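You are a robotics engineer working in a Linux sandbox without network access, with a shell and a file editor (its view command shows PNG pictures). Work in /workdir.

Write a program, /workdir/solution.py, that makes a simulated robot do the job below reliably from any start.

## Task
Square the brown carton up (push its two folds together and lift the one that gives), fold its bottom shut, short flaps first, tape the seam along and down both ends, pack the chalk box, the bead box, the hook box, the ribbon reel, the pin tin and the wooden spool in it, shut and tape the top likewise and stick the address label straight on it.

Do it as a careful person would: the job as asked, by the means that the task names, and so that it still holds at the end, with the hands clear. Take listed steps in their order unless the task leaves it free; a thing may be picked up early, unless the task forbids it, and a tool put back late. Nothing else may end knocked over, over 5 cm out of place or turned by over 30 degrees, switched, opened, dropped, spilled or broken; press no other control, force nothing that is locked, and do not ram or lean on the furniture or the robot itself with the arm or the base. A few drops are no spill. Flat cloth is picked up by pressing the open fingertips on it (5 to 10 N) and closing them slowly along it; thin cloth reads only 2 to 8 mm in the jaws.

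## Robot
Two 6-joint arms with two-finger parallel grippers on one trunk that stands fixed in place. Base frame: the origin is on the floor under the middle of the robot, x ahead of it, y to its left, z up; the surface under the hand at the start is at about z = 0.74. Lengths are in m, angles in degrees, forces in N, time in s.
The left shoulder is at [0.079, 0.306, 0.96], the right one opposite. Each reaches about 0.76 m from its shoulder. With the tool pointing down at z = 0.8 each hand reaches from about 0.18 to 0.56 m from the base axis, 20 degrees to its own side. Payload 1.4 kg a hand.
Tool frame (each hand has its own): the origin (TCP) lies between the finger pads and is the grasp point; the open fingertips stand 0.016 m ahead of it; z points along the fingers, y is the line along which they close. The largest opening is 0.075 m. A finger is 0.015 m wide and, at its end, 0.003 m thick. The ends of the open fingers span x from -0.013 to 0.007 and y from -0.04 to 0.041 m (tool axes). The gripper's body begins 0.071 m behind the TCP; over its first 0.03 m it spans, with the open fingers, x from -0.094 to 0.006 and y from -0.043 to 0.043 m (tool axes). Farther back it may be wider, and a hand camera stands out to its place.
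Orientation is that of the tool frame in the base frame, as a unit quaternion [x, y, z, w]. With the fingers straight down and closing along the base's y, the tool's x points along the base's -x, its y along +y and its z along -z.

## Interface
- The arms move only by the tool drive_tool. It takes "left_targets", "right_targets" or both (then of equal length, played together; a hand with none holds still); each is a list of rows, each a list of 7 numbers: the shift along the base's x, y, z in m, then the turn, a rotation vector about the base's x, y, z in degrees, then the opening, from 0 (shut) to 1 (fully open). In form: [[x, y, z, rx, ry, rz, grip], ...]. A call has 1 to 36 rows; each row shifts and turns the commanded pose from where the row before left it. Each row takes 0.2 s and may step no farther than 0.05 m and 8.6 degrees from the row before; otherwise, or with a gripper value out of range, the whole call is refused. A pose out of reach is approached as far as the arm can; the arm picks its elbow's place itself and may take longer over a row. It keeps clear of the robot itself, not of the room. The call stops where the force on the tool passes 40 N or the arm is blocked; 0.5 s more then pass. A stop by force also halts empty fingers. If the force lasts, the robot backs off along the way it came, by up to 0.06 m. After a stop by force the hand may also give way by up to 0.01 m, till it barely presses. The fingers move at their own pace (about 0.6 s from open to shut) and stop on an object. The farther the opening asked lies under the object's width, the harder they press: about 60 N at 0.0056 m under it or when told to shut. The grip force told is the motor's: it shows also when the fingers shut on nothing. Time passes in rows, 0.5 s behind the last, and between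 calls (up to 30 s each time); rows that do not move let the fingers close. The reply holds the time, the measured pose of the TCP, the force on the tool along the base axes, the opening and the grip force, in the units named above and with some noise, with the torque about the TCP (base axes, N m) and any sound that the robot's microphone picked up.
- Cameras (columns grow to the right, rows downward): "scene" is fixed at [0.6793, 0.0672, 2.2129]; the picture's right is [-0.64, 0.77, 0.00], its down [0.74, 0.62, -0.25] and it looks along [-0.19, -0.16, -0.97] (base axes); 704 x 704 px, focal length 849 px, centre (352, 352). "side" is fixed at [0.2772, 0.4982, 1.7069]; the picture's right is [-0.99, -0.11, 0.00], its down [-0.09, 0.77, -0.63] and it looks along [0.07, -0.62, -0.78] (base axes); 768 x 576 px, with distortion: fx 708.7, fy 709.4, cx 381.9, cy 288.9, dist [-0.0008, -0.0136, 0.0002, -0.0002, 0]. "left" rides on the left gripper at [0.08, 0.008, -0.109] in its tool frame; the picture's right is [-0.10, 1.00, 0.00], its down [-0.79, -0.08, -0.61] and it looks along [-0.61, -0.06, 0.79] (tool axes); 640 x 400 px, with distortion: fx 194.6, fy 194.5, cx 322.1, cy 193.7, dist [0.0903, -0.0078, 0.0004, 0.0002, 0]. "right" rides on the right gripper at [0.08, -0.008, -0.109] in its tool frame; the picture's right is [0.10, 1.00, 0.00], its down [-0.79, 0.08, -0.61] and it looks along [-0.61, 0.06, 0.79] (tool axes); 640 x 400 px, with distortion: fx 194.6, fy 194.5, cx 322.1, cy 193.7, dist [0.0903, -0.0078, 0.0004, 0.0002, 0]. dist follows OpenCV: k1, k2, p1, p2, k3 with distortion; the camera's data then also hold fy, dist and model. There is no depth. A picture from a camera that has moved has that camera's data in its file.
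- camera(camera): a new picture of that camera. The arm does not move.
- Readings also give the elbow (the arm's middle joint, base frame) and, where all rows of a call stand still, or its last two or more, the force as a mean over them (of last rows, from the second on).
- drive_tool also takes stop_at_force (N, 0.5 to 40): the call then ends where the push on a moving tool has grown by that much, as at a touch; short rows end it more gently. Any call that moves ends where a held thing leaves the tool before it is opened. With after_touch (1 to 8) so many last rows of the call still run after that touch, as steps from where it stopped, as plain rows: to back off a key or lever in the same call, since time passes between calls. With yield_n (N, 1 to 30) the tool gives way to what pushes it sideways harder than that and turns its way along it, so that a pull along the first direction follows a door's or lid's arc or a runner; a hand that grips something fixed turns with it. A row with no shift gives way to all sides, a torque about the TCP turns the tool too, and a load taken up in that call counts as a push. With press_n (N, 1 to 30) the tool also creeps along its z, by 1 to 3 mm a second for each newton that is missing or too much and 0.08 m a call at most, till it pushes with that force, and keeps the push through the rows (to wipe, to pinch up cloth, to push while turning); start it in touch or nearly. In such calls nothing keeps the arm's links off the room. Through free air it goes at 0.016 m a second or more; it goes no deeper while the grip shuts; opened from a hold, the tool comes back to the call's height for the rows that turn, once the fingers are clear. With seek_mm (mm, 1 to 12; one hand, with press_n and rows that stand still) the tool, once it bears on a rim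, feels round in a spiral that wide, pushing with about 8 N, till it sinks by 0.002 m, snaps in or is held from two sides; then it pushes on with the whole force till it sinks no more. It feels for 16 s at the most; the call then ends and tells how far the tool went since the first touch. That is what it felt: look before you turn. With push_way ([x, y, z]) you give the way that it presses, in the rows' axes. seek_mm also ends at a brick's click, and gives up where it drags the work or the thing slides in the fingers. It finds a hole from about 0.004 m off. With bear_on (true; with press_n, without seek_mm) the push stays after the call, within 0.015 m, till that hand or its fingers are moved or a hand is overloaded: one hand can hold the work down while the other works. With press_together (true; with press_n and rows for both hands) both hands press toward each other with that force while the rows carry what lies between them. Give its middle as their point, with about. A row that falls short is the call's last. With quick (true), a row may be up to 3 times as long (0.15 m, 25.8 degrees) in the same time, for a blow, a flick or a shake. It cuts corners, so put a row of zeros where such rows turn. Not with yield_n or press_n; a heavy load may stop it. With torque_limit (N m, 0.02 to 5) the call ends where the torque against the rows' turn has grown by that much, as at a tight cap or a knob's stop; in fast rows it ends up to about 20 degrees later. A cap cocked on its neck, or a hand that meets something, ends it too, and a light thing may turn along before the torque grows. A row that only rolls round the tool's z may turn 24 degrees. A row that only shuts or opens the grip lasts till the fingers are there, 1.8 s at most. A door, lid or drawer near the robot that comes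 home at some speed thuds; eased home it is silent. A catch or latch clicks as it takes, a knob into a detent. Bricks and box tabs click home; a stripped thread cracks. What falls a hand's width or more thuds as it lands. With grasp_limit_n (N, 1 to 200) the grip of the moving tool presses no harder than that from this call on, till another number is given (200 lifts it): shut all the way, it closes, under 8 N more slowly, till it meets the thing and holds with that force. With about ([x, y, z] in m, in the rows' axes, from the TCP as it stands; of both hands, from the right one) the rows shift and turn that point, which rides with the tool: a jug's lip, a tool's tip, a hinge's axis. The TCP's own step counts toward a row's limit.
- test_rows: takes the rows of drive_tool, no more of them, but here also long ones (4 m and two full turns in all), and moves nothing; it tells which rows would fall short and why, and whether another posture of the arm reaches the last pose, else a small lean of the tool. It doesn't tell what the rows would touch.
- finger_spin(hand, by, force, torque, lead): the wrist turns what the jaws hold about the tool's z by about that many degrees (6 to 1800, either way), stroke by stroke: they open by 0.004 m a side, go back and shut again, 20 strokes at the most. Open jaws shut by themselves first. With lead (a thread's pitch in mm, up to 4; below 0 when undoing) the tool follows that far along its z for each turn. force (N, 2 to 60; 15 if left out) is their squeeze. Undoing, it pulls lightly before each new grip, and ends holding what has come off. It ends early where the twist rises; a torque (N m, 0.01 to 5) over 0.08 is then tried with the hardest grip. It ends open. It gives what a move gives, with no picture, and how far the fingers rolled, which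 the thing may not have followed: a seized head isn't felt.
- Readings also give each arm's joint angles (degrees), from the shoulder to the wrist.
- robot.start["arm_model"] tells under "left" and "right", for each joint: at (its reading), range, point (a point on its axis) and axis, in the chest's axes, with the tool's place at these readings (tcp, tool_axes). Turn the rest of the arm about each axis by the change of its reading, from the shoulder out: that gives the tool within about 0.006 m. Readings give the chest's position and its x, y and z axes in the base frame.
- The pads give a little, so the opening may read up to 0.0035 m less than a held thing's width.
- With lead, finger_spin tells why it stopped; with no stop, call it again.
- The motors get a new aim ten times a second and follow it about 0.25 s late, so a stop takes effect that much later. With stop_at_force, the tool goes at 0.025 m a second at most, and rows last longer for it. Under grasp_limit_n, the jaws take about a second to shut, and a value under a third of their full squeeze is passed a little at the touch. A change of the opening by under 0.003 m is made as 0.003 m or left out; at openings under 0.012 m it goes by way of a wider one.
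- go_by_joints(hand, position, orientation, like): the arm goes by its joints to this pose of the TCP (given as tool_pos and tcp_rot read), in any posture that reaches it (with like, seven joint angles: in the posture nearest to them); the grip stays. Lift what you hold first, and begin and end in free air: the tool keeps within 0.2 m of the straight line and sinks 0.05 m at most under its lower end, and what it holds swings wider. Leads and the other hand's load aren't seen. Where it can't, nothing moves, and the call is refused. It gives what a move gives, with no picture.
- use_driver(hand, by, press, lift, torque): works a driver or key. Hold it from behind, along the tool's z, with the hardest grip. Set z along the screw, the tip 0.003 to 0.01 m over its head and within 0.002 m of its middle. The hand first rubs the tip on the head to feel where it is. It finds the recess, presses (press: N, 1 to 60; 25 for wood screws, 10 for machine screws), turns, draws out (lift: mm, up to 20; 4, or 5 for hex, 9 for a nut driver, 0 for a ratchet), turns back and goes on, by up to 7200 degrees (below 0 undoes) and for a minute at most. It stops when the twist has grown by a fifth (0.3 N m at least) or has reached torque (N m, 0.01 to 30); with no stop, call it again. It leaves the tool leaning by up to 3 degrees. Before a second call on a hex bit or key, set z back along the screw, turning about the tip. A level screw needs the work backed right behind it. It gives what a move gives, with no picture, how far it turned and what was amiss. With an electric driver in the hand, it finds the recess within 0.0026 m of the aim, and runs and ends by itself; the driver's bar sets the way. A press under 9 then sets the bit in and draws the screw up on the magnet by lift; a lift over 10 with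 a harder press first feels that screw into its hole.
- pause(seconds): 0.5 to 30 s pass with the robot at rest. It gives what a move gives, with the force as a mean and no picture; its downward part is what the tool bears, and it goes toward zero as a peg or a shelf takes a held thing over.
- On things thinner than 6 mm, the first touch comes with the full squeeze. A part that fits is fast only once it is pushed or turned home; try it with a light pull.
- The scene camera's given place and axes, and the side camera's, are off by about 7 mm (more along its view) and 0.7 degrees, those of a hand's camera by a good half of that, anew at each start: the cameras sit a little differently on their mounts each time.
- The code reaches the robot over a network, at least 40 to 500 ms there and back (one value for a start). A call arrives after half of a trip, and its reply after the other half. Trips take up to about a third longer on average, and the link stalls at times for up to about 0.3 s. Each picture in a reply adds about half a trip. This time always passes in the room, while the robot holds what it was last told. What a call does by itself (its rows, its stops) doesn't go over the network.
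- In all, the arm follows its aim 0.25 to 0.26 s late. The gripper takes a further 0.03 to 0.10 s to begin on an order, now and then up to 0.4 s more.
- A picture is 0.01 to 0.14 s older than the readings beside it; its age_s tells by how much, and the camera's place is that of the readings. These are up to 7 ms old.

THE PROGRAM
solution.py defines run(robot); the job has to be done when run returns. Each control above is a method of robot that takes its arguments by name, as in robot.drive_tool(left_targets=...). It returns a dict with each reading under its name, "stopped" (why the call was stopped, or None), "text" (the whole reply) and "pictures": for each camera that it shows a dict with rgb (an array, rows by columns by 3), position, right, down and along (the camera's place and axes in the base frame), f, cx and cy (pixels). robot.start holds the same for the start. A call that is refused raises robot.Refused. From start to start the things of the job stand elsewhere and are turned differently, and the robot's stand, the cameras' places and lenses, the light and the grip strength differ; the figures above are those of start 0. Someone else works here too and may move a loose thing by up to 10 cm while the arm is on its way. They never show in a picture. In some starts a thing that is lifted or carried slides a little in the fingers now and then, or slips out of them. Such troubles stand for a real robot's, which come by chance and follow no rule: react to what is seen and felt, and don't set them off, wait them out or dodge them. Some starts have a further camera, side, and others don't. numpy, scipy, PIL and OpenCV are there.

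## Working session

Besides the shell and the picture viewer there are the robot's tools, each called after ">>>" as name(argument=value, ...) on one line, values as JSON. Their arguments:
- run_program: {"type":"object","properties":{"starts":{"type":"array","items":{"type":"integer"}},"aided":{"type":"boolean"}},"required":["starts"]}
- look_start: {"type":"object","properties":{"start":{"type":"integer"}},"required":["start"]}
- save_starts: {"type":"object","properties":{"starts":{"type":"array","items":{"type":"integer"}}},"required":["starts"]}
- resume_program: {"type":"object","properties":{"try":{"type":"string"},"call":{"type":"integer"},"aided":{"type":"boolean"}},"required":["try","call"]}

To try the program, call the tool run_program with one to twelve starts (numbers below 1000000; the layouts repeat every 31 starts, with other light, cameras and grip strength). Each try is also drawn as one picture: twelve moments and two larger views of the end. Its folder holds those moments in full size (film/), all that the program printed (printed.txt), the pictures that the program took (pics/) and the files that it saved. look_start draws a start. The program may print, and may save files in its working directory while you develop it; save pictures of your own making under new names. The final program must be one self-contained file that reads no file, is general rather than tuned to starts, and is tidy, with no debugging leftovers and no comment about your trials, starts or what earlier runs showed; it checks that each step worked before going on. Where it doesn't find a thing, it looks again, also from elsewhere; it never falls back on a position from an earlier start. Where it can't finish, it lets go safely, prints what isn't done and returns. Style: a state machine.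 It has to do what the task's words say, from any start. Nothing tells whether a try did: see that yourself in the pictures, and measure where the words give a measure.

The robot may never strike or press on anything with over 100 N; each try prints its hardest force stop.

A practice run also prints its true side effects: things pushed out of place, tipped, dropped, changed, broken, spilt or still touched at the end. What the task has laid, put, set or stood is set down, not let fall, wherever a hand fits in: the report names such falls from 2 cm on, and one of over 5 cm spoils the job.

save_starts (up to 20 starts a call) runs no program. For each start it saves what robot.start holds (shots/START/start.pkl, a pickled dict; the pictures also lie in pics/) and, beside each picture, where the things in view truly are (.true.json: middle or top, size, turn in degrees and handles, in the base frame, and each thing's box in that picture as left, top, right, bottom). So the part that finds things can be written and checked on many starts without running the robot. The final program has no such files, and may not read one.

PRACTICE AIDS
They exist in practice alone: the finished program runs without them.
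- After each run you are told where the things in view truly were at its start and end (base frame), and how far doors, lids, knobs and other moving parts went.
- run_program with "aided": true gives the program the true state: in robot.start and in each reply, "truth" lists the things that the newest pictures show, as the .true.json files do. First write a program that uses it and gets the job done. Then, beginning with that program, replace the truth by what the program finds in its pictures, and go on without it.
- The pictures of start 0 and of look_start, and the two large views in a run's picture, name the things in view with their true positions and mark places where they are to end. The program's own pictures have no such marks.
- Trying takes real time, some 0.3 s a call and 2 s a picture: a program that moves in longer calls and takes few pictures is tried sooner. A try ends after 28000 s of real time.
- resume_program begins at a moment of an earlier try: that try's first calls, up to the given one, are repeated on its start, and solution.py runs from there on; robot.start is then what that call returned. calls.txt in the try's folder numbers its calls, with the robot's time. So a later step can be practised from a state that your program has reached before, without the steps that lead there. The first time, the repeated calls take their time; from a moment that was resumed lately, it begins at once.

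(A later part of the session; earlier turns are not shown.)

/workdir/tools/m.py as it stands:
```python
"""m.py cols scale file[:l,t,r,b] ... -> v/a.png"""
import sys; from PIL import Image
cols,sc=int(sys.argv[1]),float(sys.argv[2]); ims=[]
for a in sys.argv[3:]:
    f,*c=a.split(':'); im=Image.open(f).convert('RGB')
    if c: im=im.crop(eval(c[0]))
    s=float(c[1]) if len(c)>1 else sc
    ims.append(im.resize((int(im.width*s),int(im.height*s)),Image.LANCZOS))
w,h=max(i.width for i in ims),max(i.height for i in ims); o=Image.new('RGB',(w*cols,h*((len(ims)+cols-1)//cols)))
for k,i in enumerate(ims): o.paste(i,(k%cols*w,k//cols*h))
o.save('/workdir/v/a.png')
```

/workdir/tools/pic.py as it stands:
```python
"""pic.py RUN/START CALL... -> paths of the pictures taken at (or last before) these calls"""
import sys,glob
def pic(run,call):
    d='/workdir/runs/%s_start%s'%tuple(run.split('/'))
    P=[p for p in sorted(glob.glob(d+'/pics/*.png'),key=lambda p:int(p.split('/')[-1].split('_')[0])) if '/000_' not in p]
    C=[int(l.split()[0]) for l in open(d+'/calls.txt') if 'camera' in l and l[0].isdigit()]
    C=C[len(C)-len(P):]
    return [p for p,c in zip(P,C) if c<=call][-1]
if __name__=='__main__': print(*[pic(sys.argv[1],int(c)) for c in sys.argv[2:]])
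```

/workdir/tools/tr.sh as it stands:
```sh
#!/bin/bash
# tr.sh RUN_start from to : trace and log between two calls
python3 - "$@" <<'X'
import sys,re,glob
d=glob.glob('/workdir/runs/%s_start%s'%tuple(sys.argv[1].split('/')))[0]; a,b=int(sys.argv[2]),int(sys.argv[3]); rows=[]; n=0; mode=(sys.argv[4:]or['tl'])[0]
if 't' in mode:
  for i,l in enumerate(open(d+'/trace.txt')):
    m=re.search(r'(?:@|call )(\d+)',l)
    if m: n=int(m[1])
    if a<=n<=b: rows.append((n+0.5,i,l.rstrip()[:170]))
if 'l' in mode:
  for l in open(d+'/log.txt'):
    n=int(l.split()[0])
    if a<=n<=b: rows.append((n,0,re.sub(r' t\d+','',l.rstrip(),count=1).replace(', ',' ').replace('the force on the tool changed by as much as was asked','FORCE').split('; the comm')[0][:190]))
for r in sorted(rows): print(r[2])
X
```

>>> resume_program(try="101_start31", call=254)

```text
start 31: the program ran to its end; ended at 686 s after 96 calls; force stops 1, the hardest at 41 N; side effects: np gun is still touched; picture: runs/105_start31/film.png
truly, at the start (base frame, m): brown carton middle [0.423, -0.264, 0.742], turned -107.0 degrees; chalk box middle [0.294, -0.007, 0.752], turned 137.0 degrees; brown carton inside top [0.38, -0.251, 0.818], turned -107.0 degrees; bead box middle [0.376, -0.071, 0.757], turned 95.0 degrees; hook box middle [0.298, 0.081, 0.75], turned -151.0 degrees; ribbon reel middle [0.388, 0.104, 0.754], turned 149.0 degrees; pin tin middle [0.472, 0.024, 0.753], turned 16.0 degrees; wooden spool middle [0.301, -0.103, 0.76], turned 169.0 degrees; address label middle [0.65, -0.001, 0.815], turned -119.0 degrees; cone holder middle [0.348, 0.375, 0.757], turned -97.0 degrees; cone holder middle [0.341, 0.316, 0.757], turned -97.0 degrees; felt pad middle [0.357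, 0.451, 0.744], turned -97.0 degrees; cone holder middle [0.334, 0.256, 0.757], turned -97.0 degrees; brown carton left bottom flap middle [0.352, -0.205, 0.748], turned to 0.0 degrees (shut 90.0, open 0.0); thread guide bar middle [0.44, 0.405, 0.746], turned -97.0 degrees; brown carton front bottom flap middle [0.338, -0.238, 0.742], turned to 0.0 degrees (shut 90.0, open 0.0)
truly, at the end (base frame, m): brown carton middle [0.419, -0.255, 0.866], turned -46.0 degrees; chalk box middle [0.294, -0.007, 0.752], turned 137.0 degrees; brown carton inside top [0.474, -0.201, 0.911], turned -46.0 degrees; bead box middle [0.363, -0.039, 0.757], turned 116.0 degrees; hook box middle [0.298, 0.081, 0.75], turned -151.0 degrees; ribbon reel middle [0.388, 0.104, 0.754], turned 149.0 degrees; pin tin middle [0.472, 0.024, 0.753], turned 16.0 degrees; wooden spool middle [0.369, 0.04, 0.76], turned 129.0 degrees; address label middle [0.65, -0.001, 0.815], turned -119.0 degrees; red tape gun middle [0.551, -0.559, 0.767], turned 105.0 degrees; leaflet middle [0.714, -0.481, 0.873], turned -103.0 degrees; brown carton right top flap middle [0.554, -0.283, 0.782], turned to 1.2 degrees (shut 90.0, open 0.0); brown carton right wall middle [0.555, -0.283, 0.866], turned to 87.4 degrees (shut 90.0, open 0.0); cone holder middle [0.348, 0.375, 0.757], turned -97.0 degrees; cone holder middle [0.341, 0.316, 0.757], turned -97.0 degrees; felt pad middle [0.357, 0.451, 0.744], turned -97.0 degrees
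truly, parts that move: brown carton left bottom flap turns from 90 (shut) to 0 (open) degrees: 0 at the start, 0 to 89.3 on the way, 89.3 at the end; brown carton front bottom flap turns from 90 (shut) to 0 (open) degrees: 0 at the start, 0 to 44.2 on the way, 44 at the end; brown carton left wall turns from 90 (shut) to 0 (open) degrees: 87.4 at the start, 87.4 to 87.4 on the way, 87.4 at the end; brown carton back bottom flap turns from 90 (shut) to 0 (open) degrees: 43.3 at the start, 43.2 to 43.3 on the way, 43.2 at the end; brown carton back wall turns from 90 (shut) to 0 (open) degrees: 92.6 at the start, 92.6 to 92.6 on the way, 92.6 at the end; brown carton left top flap turns from 90 (shut) to 0 (open) degrees: 0 at the start, 0 to 1.4 on the way, 1.4 at the end; brown carton right wall turns from 90 (shut) to 0 (open) degrees: 87.4 at the start, 87.4 to 87.4 on the way, 87.4 at the end; brown carton right bottom flap turns from 90 (shut) to 0 (open) degrees: 89.2 at the start, 89.2 to 89.2 on the way, 89.2 at the end
@257 tape: dropped at 25/38
@268 Done move  [ 0.535 -0.598] 93 0.94
@291 tape: dropped at 36/38
@315 Done move  on its roll [ 0.541 -0.587] 85 0.92
@322 Done move  upside down [ 0.483 -0.592] 101 0.81
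@326 take_gun: stopped in row 1 (right hand): the force on the tool passed its limit at 41 N (the readings are
@336 Done move  upside down [ 0.542 -0.639] 104 0.81
@343 Done move  upside down [ 0.497 -0.607] 107 0.8
@347 take_gun: the fingers missed the handle of the tape gun
@347 CRASH   File "/workdir/src/job.py", line 305, in run
    state, upset = self.regroup(state), False
                   ~~~~~~~~~~~~^^^^^^^
  File "/workdir/src/x_drop.py", line 20, in regroup
    if c[0]>1: raise ValueError('stuck')
               ^^^^^^^^^^^^^^^^^^^^^^^^^
ValueError: stuck

END call 350 t685 cpu42 mem164
```

```bash
cd /workdir; tools/tr.sh 105/31 315 350 tl | grep -v "fit@\|0\.[234][0-9] \(None\|\[\)" | cut -c1-150; p(){ python3 tools/pic.py "$@"; }; python3 tools/m.py 3 0.8 $(p 105/31 318 322 324 343 345 350)
```

```text
== take_gun call 315 t584 cpu19
Done move  on its roll [ 0.541 -0.587] 85 0.92
    drag tape gun on its roll [ 0.541  -0.587   0.7708] 84.5938
316 go:46<drag:61 R12 [0.5434 -0.4586 0.8966] F[-3.3 0.2 -0.2] w0.0000
317 drag:63<move_gun:55 R24 [0.4339 -0.4746 0.8383] F[1.1 -1.2 0.6] w0.0000
  peek@318
319 drag:65<move_gun:55 R7 [0.4663 -0.4808 0.8958] F[-1.8 -0.1 -0.7] w0.0000
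320 park:39<move_gun:56 L18 [0.3153 0.4154 1.0779] F[-0.3 0.8 -1.3] w0.0000
321 park:39<move_gun:56 R12 [0.3105 -0.276 1.1919] F[0.4 0.1 -0.7] w0.0000
== take_gun call 322 t605 cpu24
Done move  upside down [ 0.483 -0.592] 101 0.81
    righting tape gun upside down [ 0.483 -0.592  0.766] 101.0371 [ 0.455  -0.58    0.7708] 135 (0.025, 15)
323 go:46<approach:116 R16 [0.4709 -0.5219 0.8232] F[0.2 0.1 1.3] w0.0553
  see@324 tape gun on its roll right 0.18 None None
  see@324 tape gun upside down right 0.60 None None
Trouble in take_gun: stopped in row 1 (right hand): the force on the tool passed its limit at 41 N (the readings are from after the stop); the command
325 lift_gun:15<move_gun:50 R6 [0.5047 -0.5624 0.7973] F[-4.9 5.1 29.3] w0.0551
326 lift_gun:16<move_gun:50 R1 [0.516 -0.5782 0.8119] F[-0.7 1.6 11.4] w0.0148 stops so far: 1 the hardest at 41 N stopped in row 1 (right hand): the 
   at call 326 run:168<grip:189<lift_gun:16<move_gun:50<move:14<take_gun:146
    astray right (np.float64(0.018876361975492736), np.float64(3.4566441997297948))
327 free_hands:250<regroup:271 L4 [0.3188 0.4142 1.0769] F[0.0 1.0 0.4] w0.0000 stops so far: 1 the hardest at 41 N
328 free_hands:250<regroup:271 R4 [0.5246 -0.5776 0.8145] F[-0.7 2.4 8.6] w0.0395 stops so far: 1 the hardest at 41 N
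329 free_hands:256<regroup:271 R3 [0.5343 -0.5702 0.8243] F[-2.6 0.8 -0.6] w0.0399 stops so far: 1 the hardest at 41 N
330 park:39<free_hands:260 R18 [0.2974 -0.2667 1.1799] F[0.1 -0.5 0.6] w0.0399 stops so far: 1 the hardest at 41 N
331 locate:178<regroup:275 L18 [0.3803 -0.0331 1.0421] F[0.2 -0.8 1.1] w0.0000 stops so far: 1 the hardest at 41 N
332 locate:178<regroup:275 R9 [0.3256 -0.2583 1.0761] F[-0.2 -0.7 -0.5] w0.0399 stops so far: 1 the hardest at 41 N
    review tape gun 0.8069 [ 0.06  -0.045  0.   ]
    review bead box 0.7773 [-0.0128  0.0328  0.    ]
  see@336 wooden spool scene 0.69 None None
== take_gun call 336 t638 cpu34
Done move  upside down [ 0.542 -0.639] 104 0.81
    drag tape gun upside down [ 0.542 -0.639  0.766] 103.744
337 go:46<drag:61 R15 [0.5291 -0.5108 0.8469] F[-2.5 1.4 0.5] w0.0000 stops so far: 1 the hardest at 41 N
338 drag:63<move_gun:55 R25 [0.4703 -0.4732 0.8134] F[4.0 -3.2 13.3] w0.0000 stops so far: 1 the hardest at 41 N
  peek@339
340 drag:65<move_gun:55 R7 [0.4604 -0.4693 0.8432] F[0.2 0.2 -0.8] w0.0000 stops so far: 1 the hardest at 41 N
341 park:39<move_gun:56 L18 [0.3156 0.4141 1.0781] F[-0.3 -0.7 -0.9] w0.0000 stops so far: 1 the hardest at 41 N
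342 park:39<move_gun:56 R13 [0.313 -0.2785 1.1907] F[-0.2 0.0 -2.2] w0.0000 stops so far: 1 the hardest at 41 N
== take_gun call 343 t668 cpu40
Done move  upside down [ 0.497 -0.607] 107 0.8
    righting tape gun upside down [ 0.497 -0.607  0.766] 107.1215 [ 0.455  -0.615   0.7708] 135 (0.025, 15)
344 go:46<approach:116 R12 [0.4448 -0.4373 0.8602] F[-1.3 0.1 0.0] w0.0553 stops so far: 1 the hardest at 41 N
  see@345 tape gun on its roller right 0.18 None None
  see@345 tape gun upside down right 0.63 None None
Trouble in take_gun: the fingers missed the handle of the tape gun
346 lift_gun:15<move_gun:50 R16 [0.5132 -0.5795 0.7978] F[-6.8 5.1 27.5] w0.0553 stops so far: 1 the hardest at 41 N
347 lift_gun:16<move_gun:50 R1 [0.5126 -0.5915 0.7986] F[-3.0 2.5 25.2] w0.0000 stops so far: 1 the hardest at 41 N
   at call 347 lift_gun:18<move_gun:50<move:14<take_gun:146
CRASH   File "/workdir/src/job.py", line 305, in run
    state, upset = self.regroup(state), False
                   ~~~~~~~~~~~~^^^^^^^
  File "/workdir/src/x_drop.py", line 20, in regroup
    if c[0]>1: raise ValueError('stuck')
               ^^^^^^^^^^^^^^^^^^^^^^^^^
ValueError: stuck

END call 350 t685 cpu42 mem164
```

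View /workdir/v/a.png

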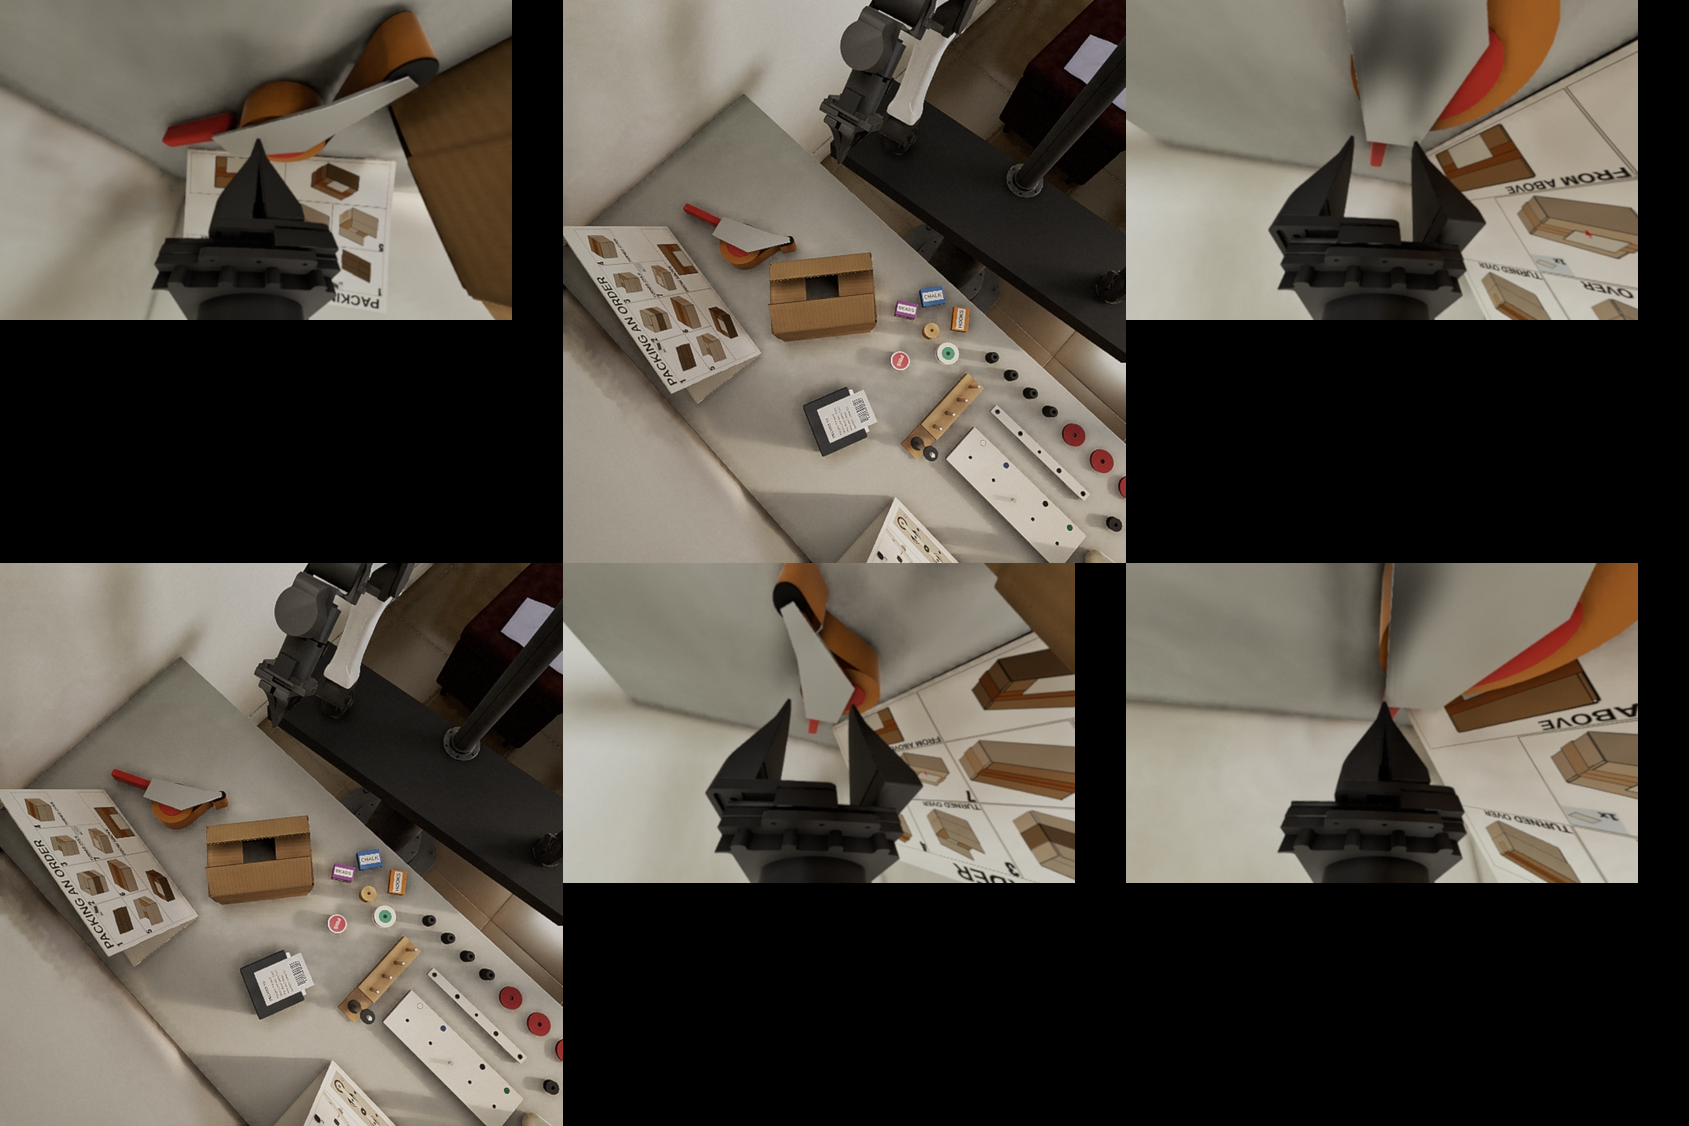

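```bash
cd /workdir; cp -r src bak/src105; wc -l src/*.py; cat src/job3.py
```

```text
   114 src/body.py
    77 src/calib.py
    74 src/carton.py
    33 src/dev.py
   109 src/dev0.py
    90 src/eyes.py
   265 src/find.py
    92 src/harness.py
   317 src/job.py
   187 src/job1.py
   254 src/job2.py
   141 src/job3.py
   130 src/job4.py
    86 src/job5.py
   231 src/kin.py
   253 src/motion.py
   764 src/plan.py
    73 src/room.py
   265 src/vision.py
    24 src/x_drop.py
  3579 total
from job2 import *


# ---------------------------------------------------------------- working with the tape gun

ROLL_FORCE, CLEAR = 6.5, END + ROLLER_RADIUS


class Taper(Folder):
    """The moves with the tape gun."""

    def lift_gun(self, hold):
        arms, width = self.arms, np.abs(hold[:3, 1]) @ GUN_PARTS[0][1].half * 2
        T = lying_gun(self.approach('right', 'tape gun', lambda seen: over_gun(seen, hold, self.around('tape gun'))[1], width + 0.034)) @ hold
        arms.line('right', backed(T, 0.05), T, step=0.012)
        arms.grip('right', 0, grasp_limit_n=200)
        if abs(arms.width('right') - width) > 0.006:
            raise Trouble('the fingers missed the handle of the tape gun')
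        PEEK(self, 'right')
        self.gun_place = self.room.seen.pop('tape gun')
        self.hold, arms.load['right'] = hold, gun_load(hold)
        arms.weight['right'] = GUN_WEIGHT, apply(inv(hold), GUN_MIDDLE)
        arms.shift('right', 0.05 * UP, step=0.008)
        PEEK(self, 'right')

    def lay_gun(self, spot, *lean):
        arms, (leaning, resting) = self.arms, landing(spot, self.hold, *lean)
        self.go('right', shifted(leaning, 0.05 * UP), step=0.025)
        arms.line('right', shifted(leaning, 0.002 * UP), step=0.007)
        PEEK(self, 'right')
        arms.weight['right'], arms.load['right'], self.hold = (0.0, TIP), NO_LOAD, None
        self.room.seen['tape gun'] = spot
        arms.line('right', leaning)
        if any(lean):
            arms.line('right', resting, step=0.004, opening=arms.width('right') + 0.01)
        elif spot.kind == 'tape gun':
            self.fallen.discard(spot.kind)
        self.let_go('right', 0.046, 0.06)

    def move_gun(self, goal):
        """Takes the gun to the goal or, if it lies too awkwardly for that, puts it down a little handier."""
        seen, blocks = self.room.seen['tape gun'], self.around('tape gun')
        margin, hold = plan_plain_hold([seen, goal], blocks)
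        if margin > 0.5:
            self.lift_gun(hold)
            return self.lay_gun(goal)
        margin, righting = plan_righting(seen, goal, self.room, blocks)
        if margin > 0.5:
            TRACE('righting', seen.kind, seen.place, seen.yaw, righting[1].place, righting[1].yaw, righting[2:])
            self.lift_gun(righting[0])
            self.lay_gun(*righting[1:])
        else:
            TRACE('drag', seen.kind, seen.place, seen.yaw)
            self.fallen.add('tape gun')
            self.drag(*required(plan_gun_drag(seen, goal, self.room, blocks), 'take the tape gun'), 8)
        self.park()
        self.note('tape gun')

    def drag(self, hand, T, way, force):
        """Presses the fingertips on a thing at T and draws it along."""
        self.go(hand, shifted(T, 0.035 * UP), 0)
        pushes = [(shifted(T, share * way), force * (0.4 * min(5 * share, 1) * unit(way) - UP)) for share in (0, 0.2, 1)]
        self.arms.line(hand, T, *[loaded(hand, P, [(push, apply(P, TIP))]) for P, push in pushes], step=0.007)
        PEEK(self, hand)
        self.arms.line(hand, shifted(T, way), shifted(T, way + 0.035 * UP), step=0.012)

    def roll(self, *spots, step=0.006):
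        """Takes the roller through spots: along the seam, above the top, the gun's slope, and its push along and down.

        Returns where it has got to: along, across and above."""
        C, path = self.carton, []
        for along, up, slope, push, down in spots:
            G = working_gun(C, along, up, slope)
            pushes = [(push * C.e - down * UP, apply(G, ROLLER))]
            path.append(loaded('right', G @ self.hold, pushes))
        heard = len(self.arms.sounds)  # dev
        self.arms.line('right', *path, step=step)
        G = self.arms.pose('right', pushes) @ inv(self.hold)
        TRACE('roll', vec(*spots[-1]), (apply(G, ROLLER) - C.top) @ C.T[:3, :3], round(math.degrees(math.atan2(-G[2, 0], G[:3, 0] @ C.e))), self.arms.sounds[heard:])
        return (apply(G, ROLLER) - C.top) @ C.T[:3, :3]

    def strips(self):
        """For each strip of tape since this was last asked, how often it was heard coming off the roll."""
        heard, self.arms.sounds = ''.join(self.arms.sounds), []
        return [part.count('rip') for part in heard.split('snap')]

    def hold_down(self, T, point, force):
        """Lowers the left hand to T and presses down there with a point of it."""
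        self.arms.line('left', T, loaded('left', T, [(-force * UP, apply(T, point))]), step=0.007)
        TRACE('hold', apply(self.arms.pose('left', [(-force * UP, apply(T, point))]), point) - apply(T, point), self.arms.force('left'))

    def tape_seam(self):
        arms, C, blocks = self.arms, self.carton, self.room.blocks()
        paddle = required(plan_paddle(C, blocks), 'hold the flaps down')
        self.go('right', working_gun(C, 0.155, -0.055, 88) @ self.hold, step=0.025)
        arms.travel('left', shifted(paddle_pose(C, paddle), 0.085 * UP), self.around(), 0)
        C = self.unmoved(loose(0.004, 1.5, 1, 3, 4))
        self.hold_down(paddle_pose(C, paddle), PALM_SIDE, 22)
        self.carton = C.but(L=90, R=90, N=88, F=88)
        C = self.locate(loose(0.006, 2, 1, 0, 4), (), ['left'])
        if min(C.flaps.values()) < 80:
            raise Trouble('the long flaps do not go down')
        self.strips()
        self.roll((CLEAR, -0.046, 88, 0, 0), (CLEAR, -0.046, 88, -ROLL_FORCE, 0))
        for up in (-0.036, -0.024, -0.008):
            self.roll((CLEAR, up, 88, -ROLL_FORCE, -1))
        first = self.strips()
        self.roll((CLEAR, -0.004, 88, -1, -1))
        for up in (0.02, 0.027):
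            if self.roll((CLEAR, up - 0.004, 88, 0, -1), (0.112, up + 0.004, 88, 0, 0), (0.098, up, 88, 0, 0))[0] < 0.103:
                break
        raised = self.roll((0.096, 0.014, 88, 0, ROLL_FORCE))[2] - 0.0125
        self.hold = shifted(self.hold, (-0.7 * np.clip(raised, -0.006, 0.012), 0, 0))
        self.roll((0.05, 0.014, 88, -1, ROLL_FORCE))
        begun = self.strips()
        PEEK(self, 'left')
        steady = steady_pose(C, required(plan_steady(C, blocks), 'hold the carton'))
        arms.line('left', paddle_pose(C, paddle), shifted(paddle_pose(C, paddle), 0.04 * UP), step=0.01)
        if first[-1] < 2 or len(begun) > 1 or not begun[0]:
            raise Trouble('the tape has not taken hold')
        arms.travel('left', shifted(steady, 0.035 * UP), self.around())
        self.hold_down(shifted(steady, 0.004 * UP), TIP, 16)
        for along, slope in ((0, 78), (-0.04, 60), (-0.075, 52), (-0.104, 46)):
            self.roll((along, 0.014, slope, -1, ROLL_FORCE))
        top = self.strips()
        PEEK(self)
        self.roll((-0.106, 0.014, 45, -1, 0), (-CLEAR - 0.004, 0.012, 40, -1, 0), (-CLEAR - 0.004, -0.012, 38, 0, 1))
        for up in (-0.012, -0.022, -0.032, -0.042):
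            self.roll((-CLEAR, up, 38, ROLL_FORCE, 1))
        last = self.strips()
        PEEK(self, 'left')
        self.roll((-CLEAR, -0.042, 38, 1, 1), (-CLEAR, -0.054, 42, 1, 1))
        for slope in range(46, 75, 4):
            if len(last) == 1 and 'snap' not in arms.sounds:
                self.roll((-CLEAR, -0.054, slope, 2, 1))
        self.roll((-0.15, -0.05, 60, 0, 0), (-0.16, 0.05, 65, 0, 0), step=0.012)
        self.roll((-0.02, 0.08, 70, 0, 0), step=0.02)
        arms.line('left', steady, shifted(steady, 0.045 * UP), step=0.01)
        TRACE('rips', first, begun, top, last)
        if len(top) > 1 or top[0] < 4 or last[0] < 2:
            raise Trouble('the tape does not run along the whole seam and down both ends')
```

```bash
cd /workdir; cat src/room.py; cat src/body.py
```

```text
from find import *


# ---------------------------------------------------------------- the room

def item_blocks(kind, place, yaw, raised=0.0):
    size = vec(*SIZES[kind]) + raised * UP
    if STENCILS[kind].period:
        return [standing(place, yaw, size)]
    return [standing(place, a, size * (1, 0.414, 1)) for a in (0, 45, 90, 135)]


def gun_at(place, yaw, kind='tape gun'):
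    return Sighting(kind, vec(*place[:2], TABLE + STENCILS[kind].height), yaw)


def lying_gun(seen):
    return seen.T @ GUN_LIES[seen.kind]


def gun_blocks(G):
    return [Block(G @ frame((u, v, 0)), (*half, 0.029)) for u, v, *half in
            ((0.01, 0, 0.065, 0.011), (0.128, 0.026, 0.05, 0.05), (0.21, -0.015, 0.0375, 0.035))]


class Room:
    """What has been seen on the bench, and the blocks that the arms have to keep clear of.

    The bench's frame has its origin at the table's front edge, where the side wall meets it."""

    LANDMARKS = {'tape gun': frame((0.122, 0.133, 0), rz(8)), 'rod block': frame((0.257, 0.983, 0))}

    def __init__(self):
        self.seen = {}
        self.bench = None

    def anchor(self):
        """Places the bench by the landmarks that were seen."""
        names = [n for n in self.LANDMARKS if n in self.seen]
        seen, known = [self.seen[n].T for n in names], [self.LANDMARKS[n] for n in names]
        yaw = azimuth(seen[-1][:3, 0]) - azimuth(known[-1][:3, 0])
        spans = [(poses[-1] - poses[0])[:2, 3] for poses in (seen, known)]
        agree = len(names) == 2 and abs(np.linalg.norm(spans[0]) - np.linalg.norm(spans[1])) < 0.025
        if agree and abs(azimuth(spans[0]) - azimuth(spans[1]) - yaw) < 6:
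            yaw = azimuth(spans[0]) - azimuth(spans[1])
        self.bench = frame(seen[-1][:3, 3] - rz(yaw) @ known[-1][:3, 3], rz(yaw))
        self.bench[2, 3] = TABLE

    def shapes(self, name):
        T = frame((*self.seen[name].place[:2], TABLE), rz(self.seen[name].yaw))
        if name == 'sheet':
            return [Block(T @ frame(R=ry(-58)) @ frame((0.146, 0, -0.03)), (0.15, 0.21, 0.033))]
        if name in ITEMS:
            return item_blocks(self.seen[name].kind, T[:3, 3], self.seen[name].yaw)
        if name == 'tape gun':
            return gun_blocks(lying_gun(self.seen[name]))
        feeder = ((0.027, (0.12, 0.118, 0.075)), (-0.03, (0.076, 0.054, 0.075)))
        return [standing(apply(T, (0, y, 0)), self.seen[name].yaw, size) for y, size in feeder]

    def blocks(self, *without):
        if self.bench is None:
            return [standing(p, 0, size) for p, size in (((0.6, 0), (0.85, 2, 0.1)), ((0.5, -0.81), (2, 0.5, 2)),
                                                         ((0.9, 0), (0.5, 2, 0.27)), ((0.8, 0.6), (0.55, 0.95, 0.24)))]
        fixtures = [((0.0, -0.25), (3.0, 0.5, 2.0)), ((0.94, 0.5), (0.5, 3.0, 2.0)),
                    ((0.257, 0.983), (0.24, 0.052, 0.03)), ((0.24, 0.983), (0.18, 0.012, 0.105)),
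                    ((0.347, 0.983), (0.045, 0.035, 0.23)), ((0.067, 1.27), (0.03, 0.6, 0.035)),
                    ((0.25, 1.4), (0.22, 0.7, 0.12)), ((0.58, 1.3), (0.25, 0.54, 0.27))]
        blocks = [standing(apply(self.bench, (*p, 0)), azimuth(self.bench[:3, 0]), size) for p, size in fixtures]
        return blocks + [b for name in self.seen if name not in (*without, 'rod block') for b in self.shapes(name)]

    def inland(self, P):
        """How far behind the table's front edge the points lie at the least."""
        return apply(inv(self.bench), P)[..., 0].min()
from kin import *


# ---------------------------------------------------------------- room and clearances

class Block:
    """A box in the room, given by the frame of its middle and its half sizes. Fingers may touch it if it is work."""

    def __init__(self, T, half, work=False):
        self.T, self.half, self.work = T, np.asarray(half, float), work
        self.rows = np.column_stack([T[:3, :3].T, -T[:3, 3] @ T[:3, :3], self.half])


def distances(P, blocks):
    """How far each point is from the nearest block; negative inside of one."""
    if not blocks:
        return np.ones(len(P))
    rows = np.array([b.rows for b in blocks])
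    d = np.abs(rows[:, :, :3] @ P.T + rows[:, :, 3:4]) - rows[:, :, 4:]
    return (np.sqrt((np.maximum(d, 0) ** 2).sum(axis=1)) + np.minimum(d.max(axis=1), 0)).min(axis=0)


def standing(p, yaw, size):
    """A box of the given size that stands on the table at p."""
    return Block(frame((p[0], p[1], TABLE + size[2] / 2), rz(yaw)), np.asarray(size) / 2)


TRUNK = [Block(frame((-0.1, 0, 0.8)), (0.255, 0.47, 0.115)), Block(frame((-0.08, 0, 1.5)), (0.05, 0.04, 0.7))]
FINGER = np.array([[0.0, 0.0015, 0.012, 0.004], [-0.002, 0.002, 0.0, 0.005], [-0.004, 0.003, -0.016, 0.007],
                   [-0.004, 0.006, -0.036, 0.009], [-0.026, 0.005, -0.04, 0.009], [-0.007, 0.011, -0.06, 0.013],
                   [-0.034, 0.011, -0.06, 0.013], [-0.062, 0.008, -0.066, 0.011], [-0.087, 0.004, -0.073, 0.01]])
PALM = np.array([[x, y, -0.089, 0.021] for x in (-0.013, -0.044, -0.075) for y in (-0.025, 0.025)]
                + [[-0.044, 0, -0.118, 0.032], [-0.044, 0, -0.15, 0.033], [0.0, 0, -0.108, 0.01],
                   [0.03, 0, -0.113, 0.01], [0.055, 0, -0.118, 0.01], [0.089, 0, -0.126, 0.028]])
FINGERS = np.array([row * (1, s, 1, 1) for row in FINGER for s in (1, -1)])
TIP, TOUCHING, OPEN = vec(0, 0, 0.016), 12, 0.075


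def tipped(p, R):
    """The tool pose that has the fingertips at p."""
    return frame(p - R @ TIP, R)


def hand_balls(opening):
    """Balls (x, y, z, radius) that fill the hand; the first TOUCHING of them are the fingers."""
    return np.vstack([FINGERS + np.sign(FINGERS) * (0, opening / 2, 0, 0), PALM])


def arm_balls(hand, q, shape):
    """Balls of the hand's shape and of the arm's links in the base frame."""
    shoulder, elbow, pitch, yaw, tool = chain(BASES[hand], q)
    s, e, p = shoulder[:3, 3], elbow[:3, 3], pitch[:3, 3]
    bend = apply(elbow, (0.04, 0, FORE[1]))
    links = [(*yaw[:3, 3], 0.036), (*apply(yaw, (0, 0, 0.063)), 0.035), (*p, 0.043)]
    links += [(*(p + (bend - p) * t), r) for t, r in ((0.25, 0.042), (0.5, 0.044), (0.75, 0.058), (1.0, 0.07))]
    links += [(*e, 0.052)] + [(*(s + (e - s) * t), 0.04) for t in (0.75, 0.5, 0.25)] + [(*s, 0.058)]
    return np.vstack([np.column_stack([apply(tool, shape[:, :3]), shape[:, 3]]), links])


def room_gap(balls, blocks):
    """The least distance between the balls and the table or any of the blocks."""
    P, r = balls[:, :3], balls[:, 3]
    return (np.minimum(P[:, 2] - TABLE, distances(P, blocks)) - r).min()


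def self_gap(hand, balls):
    """The least distance between an arm's outer part and the trunk or its own upper arm."""
    as_read = balls[:-8, :3] + (READ_BASES[hand] - BASES[hand])[:3, 3]
    return min((distances(as_read, TRUNK) - balls[:-8, 3]).min() - 0.002, arms_gap(balls[:-9], balls[-3:]))


def arms_gap(a, b):
    d = np.linalg.norm(a[:, None, :3] - b[None, :, :3], axis=2)
    return (d - a[:, None, 3] - b[None, :, 3]).min()


def comfort(poses, opening=0.0, blocks=(), load=np.zeros((0, 4))):
    """How well poses of one or both hands can be taken: the least of the spare joint angles (degrees) and the gaps (mm).

    The fingers may touch the table and the work. The load is the right hand's."""
    joints = {hand: ik(hand, T) for hand, T in poses.items()}
    least = min(spare(hand, q) for hand, q in joints.items())
    if least < 0:
        return least - 30
    shape = hand_balls(opening)
    arms = [arm_balls(hand, q, shape if hand == 'left' else np.vstack([shape, load])) for hand, q in joints.items()]
    gaps = [min(self_gap(hand, balls) - 0.008, room_gap(balls[TOUCHING:], blocks)) for hand, balls in zip(joints, arms)]
    fingers = np.vstack([balls[:TOUCHING] for balls in arms])
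    gaps.append(2 * (distances(fingers[:, :3], [b for b in blocks if not b.work]) - fingers[:, 3]).min())
    if len(arms) == 2:
        gaps.append(arms_gap(*arms) - 0.018)
    return min(least, 1000 * min(gaps))


def best(options, margins, enough=15.0):
    """The option whose least margin is largest, with that margin; or the first one whose margins are all enough."""
    top = (-math.inf, None)
    for option in options:
        least = math.inf
        for margin in margins(option):
            least = min(least, margin)
            if least <= top[0] + 0.02:
                break
        else:
            top = (least, option)
            if least >= enough:
                break
    return top


def variants(*choices):
    """All combinations of the choices, those made of early ones first."""
    ranks = sorted(itertools.product(*[range(len(c)) for c in choices]), key=sum)
    return [tuple(c[i] for c, i in zip(choices, rank)) for rank in ranks]
```

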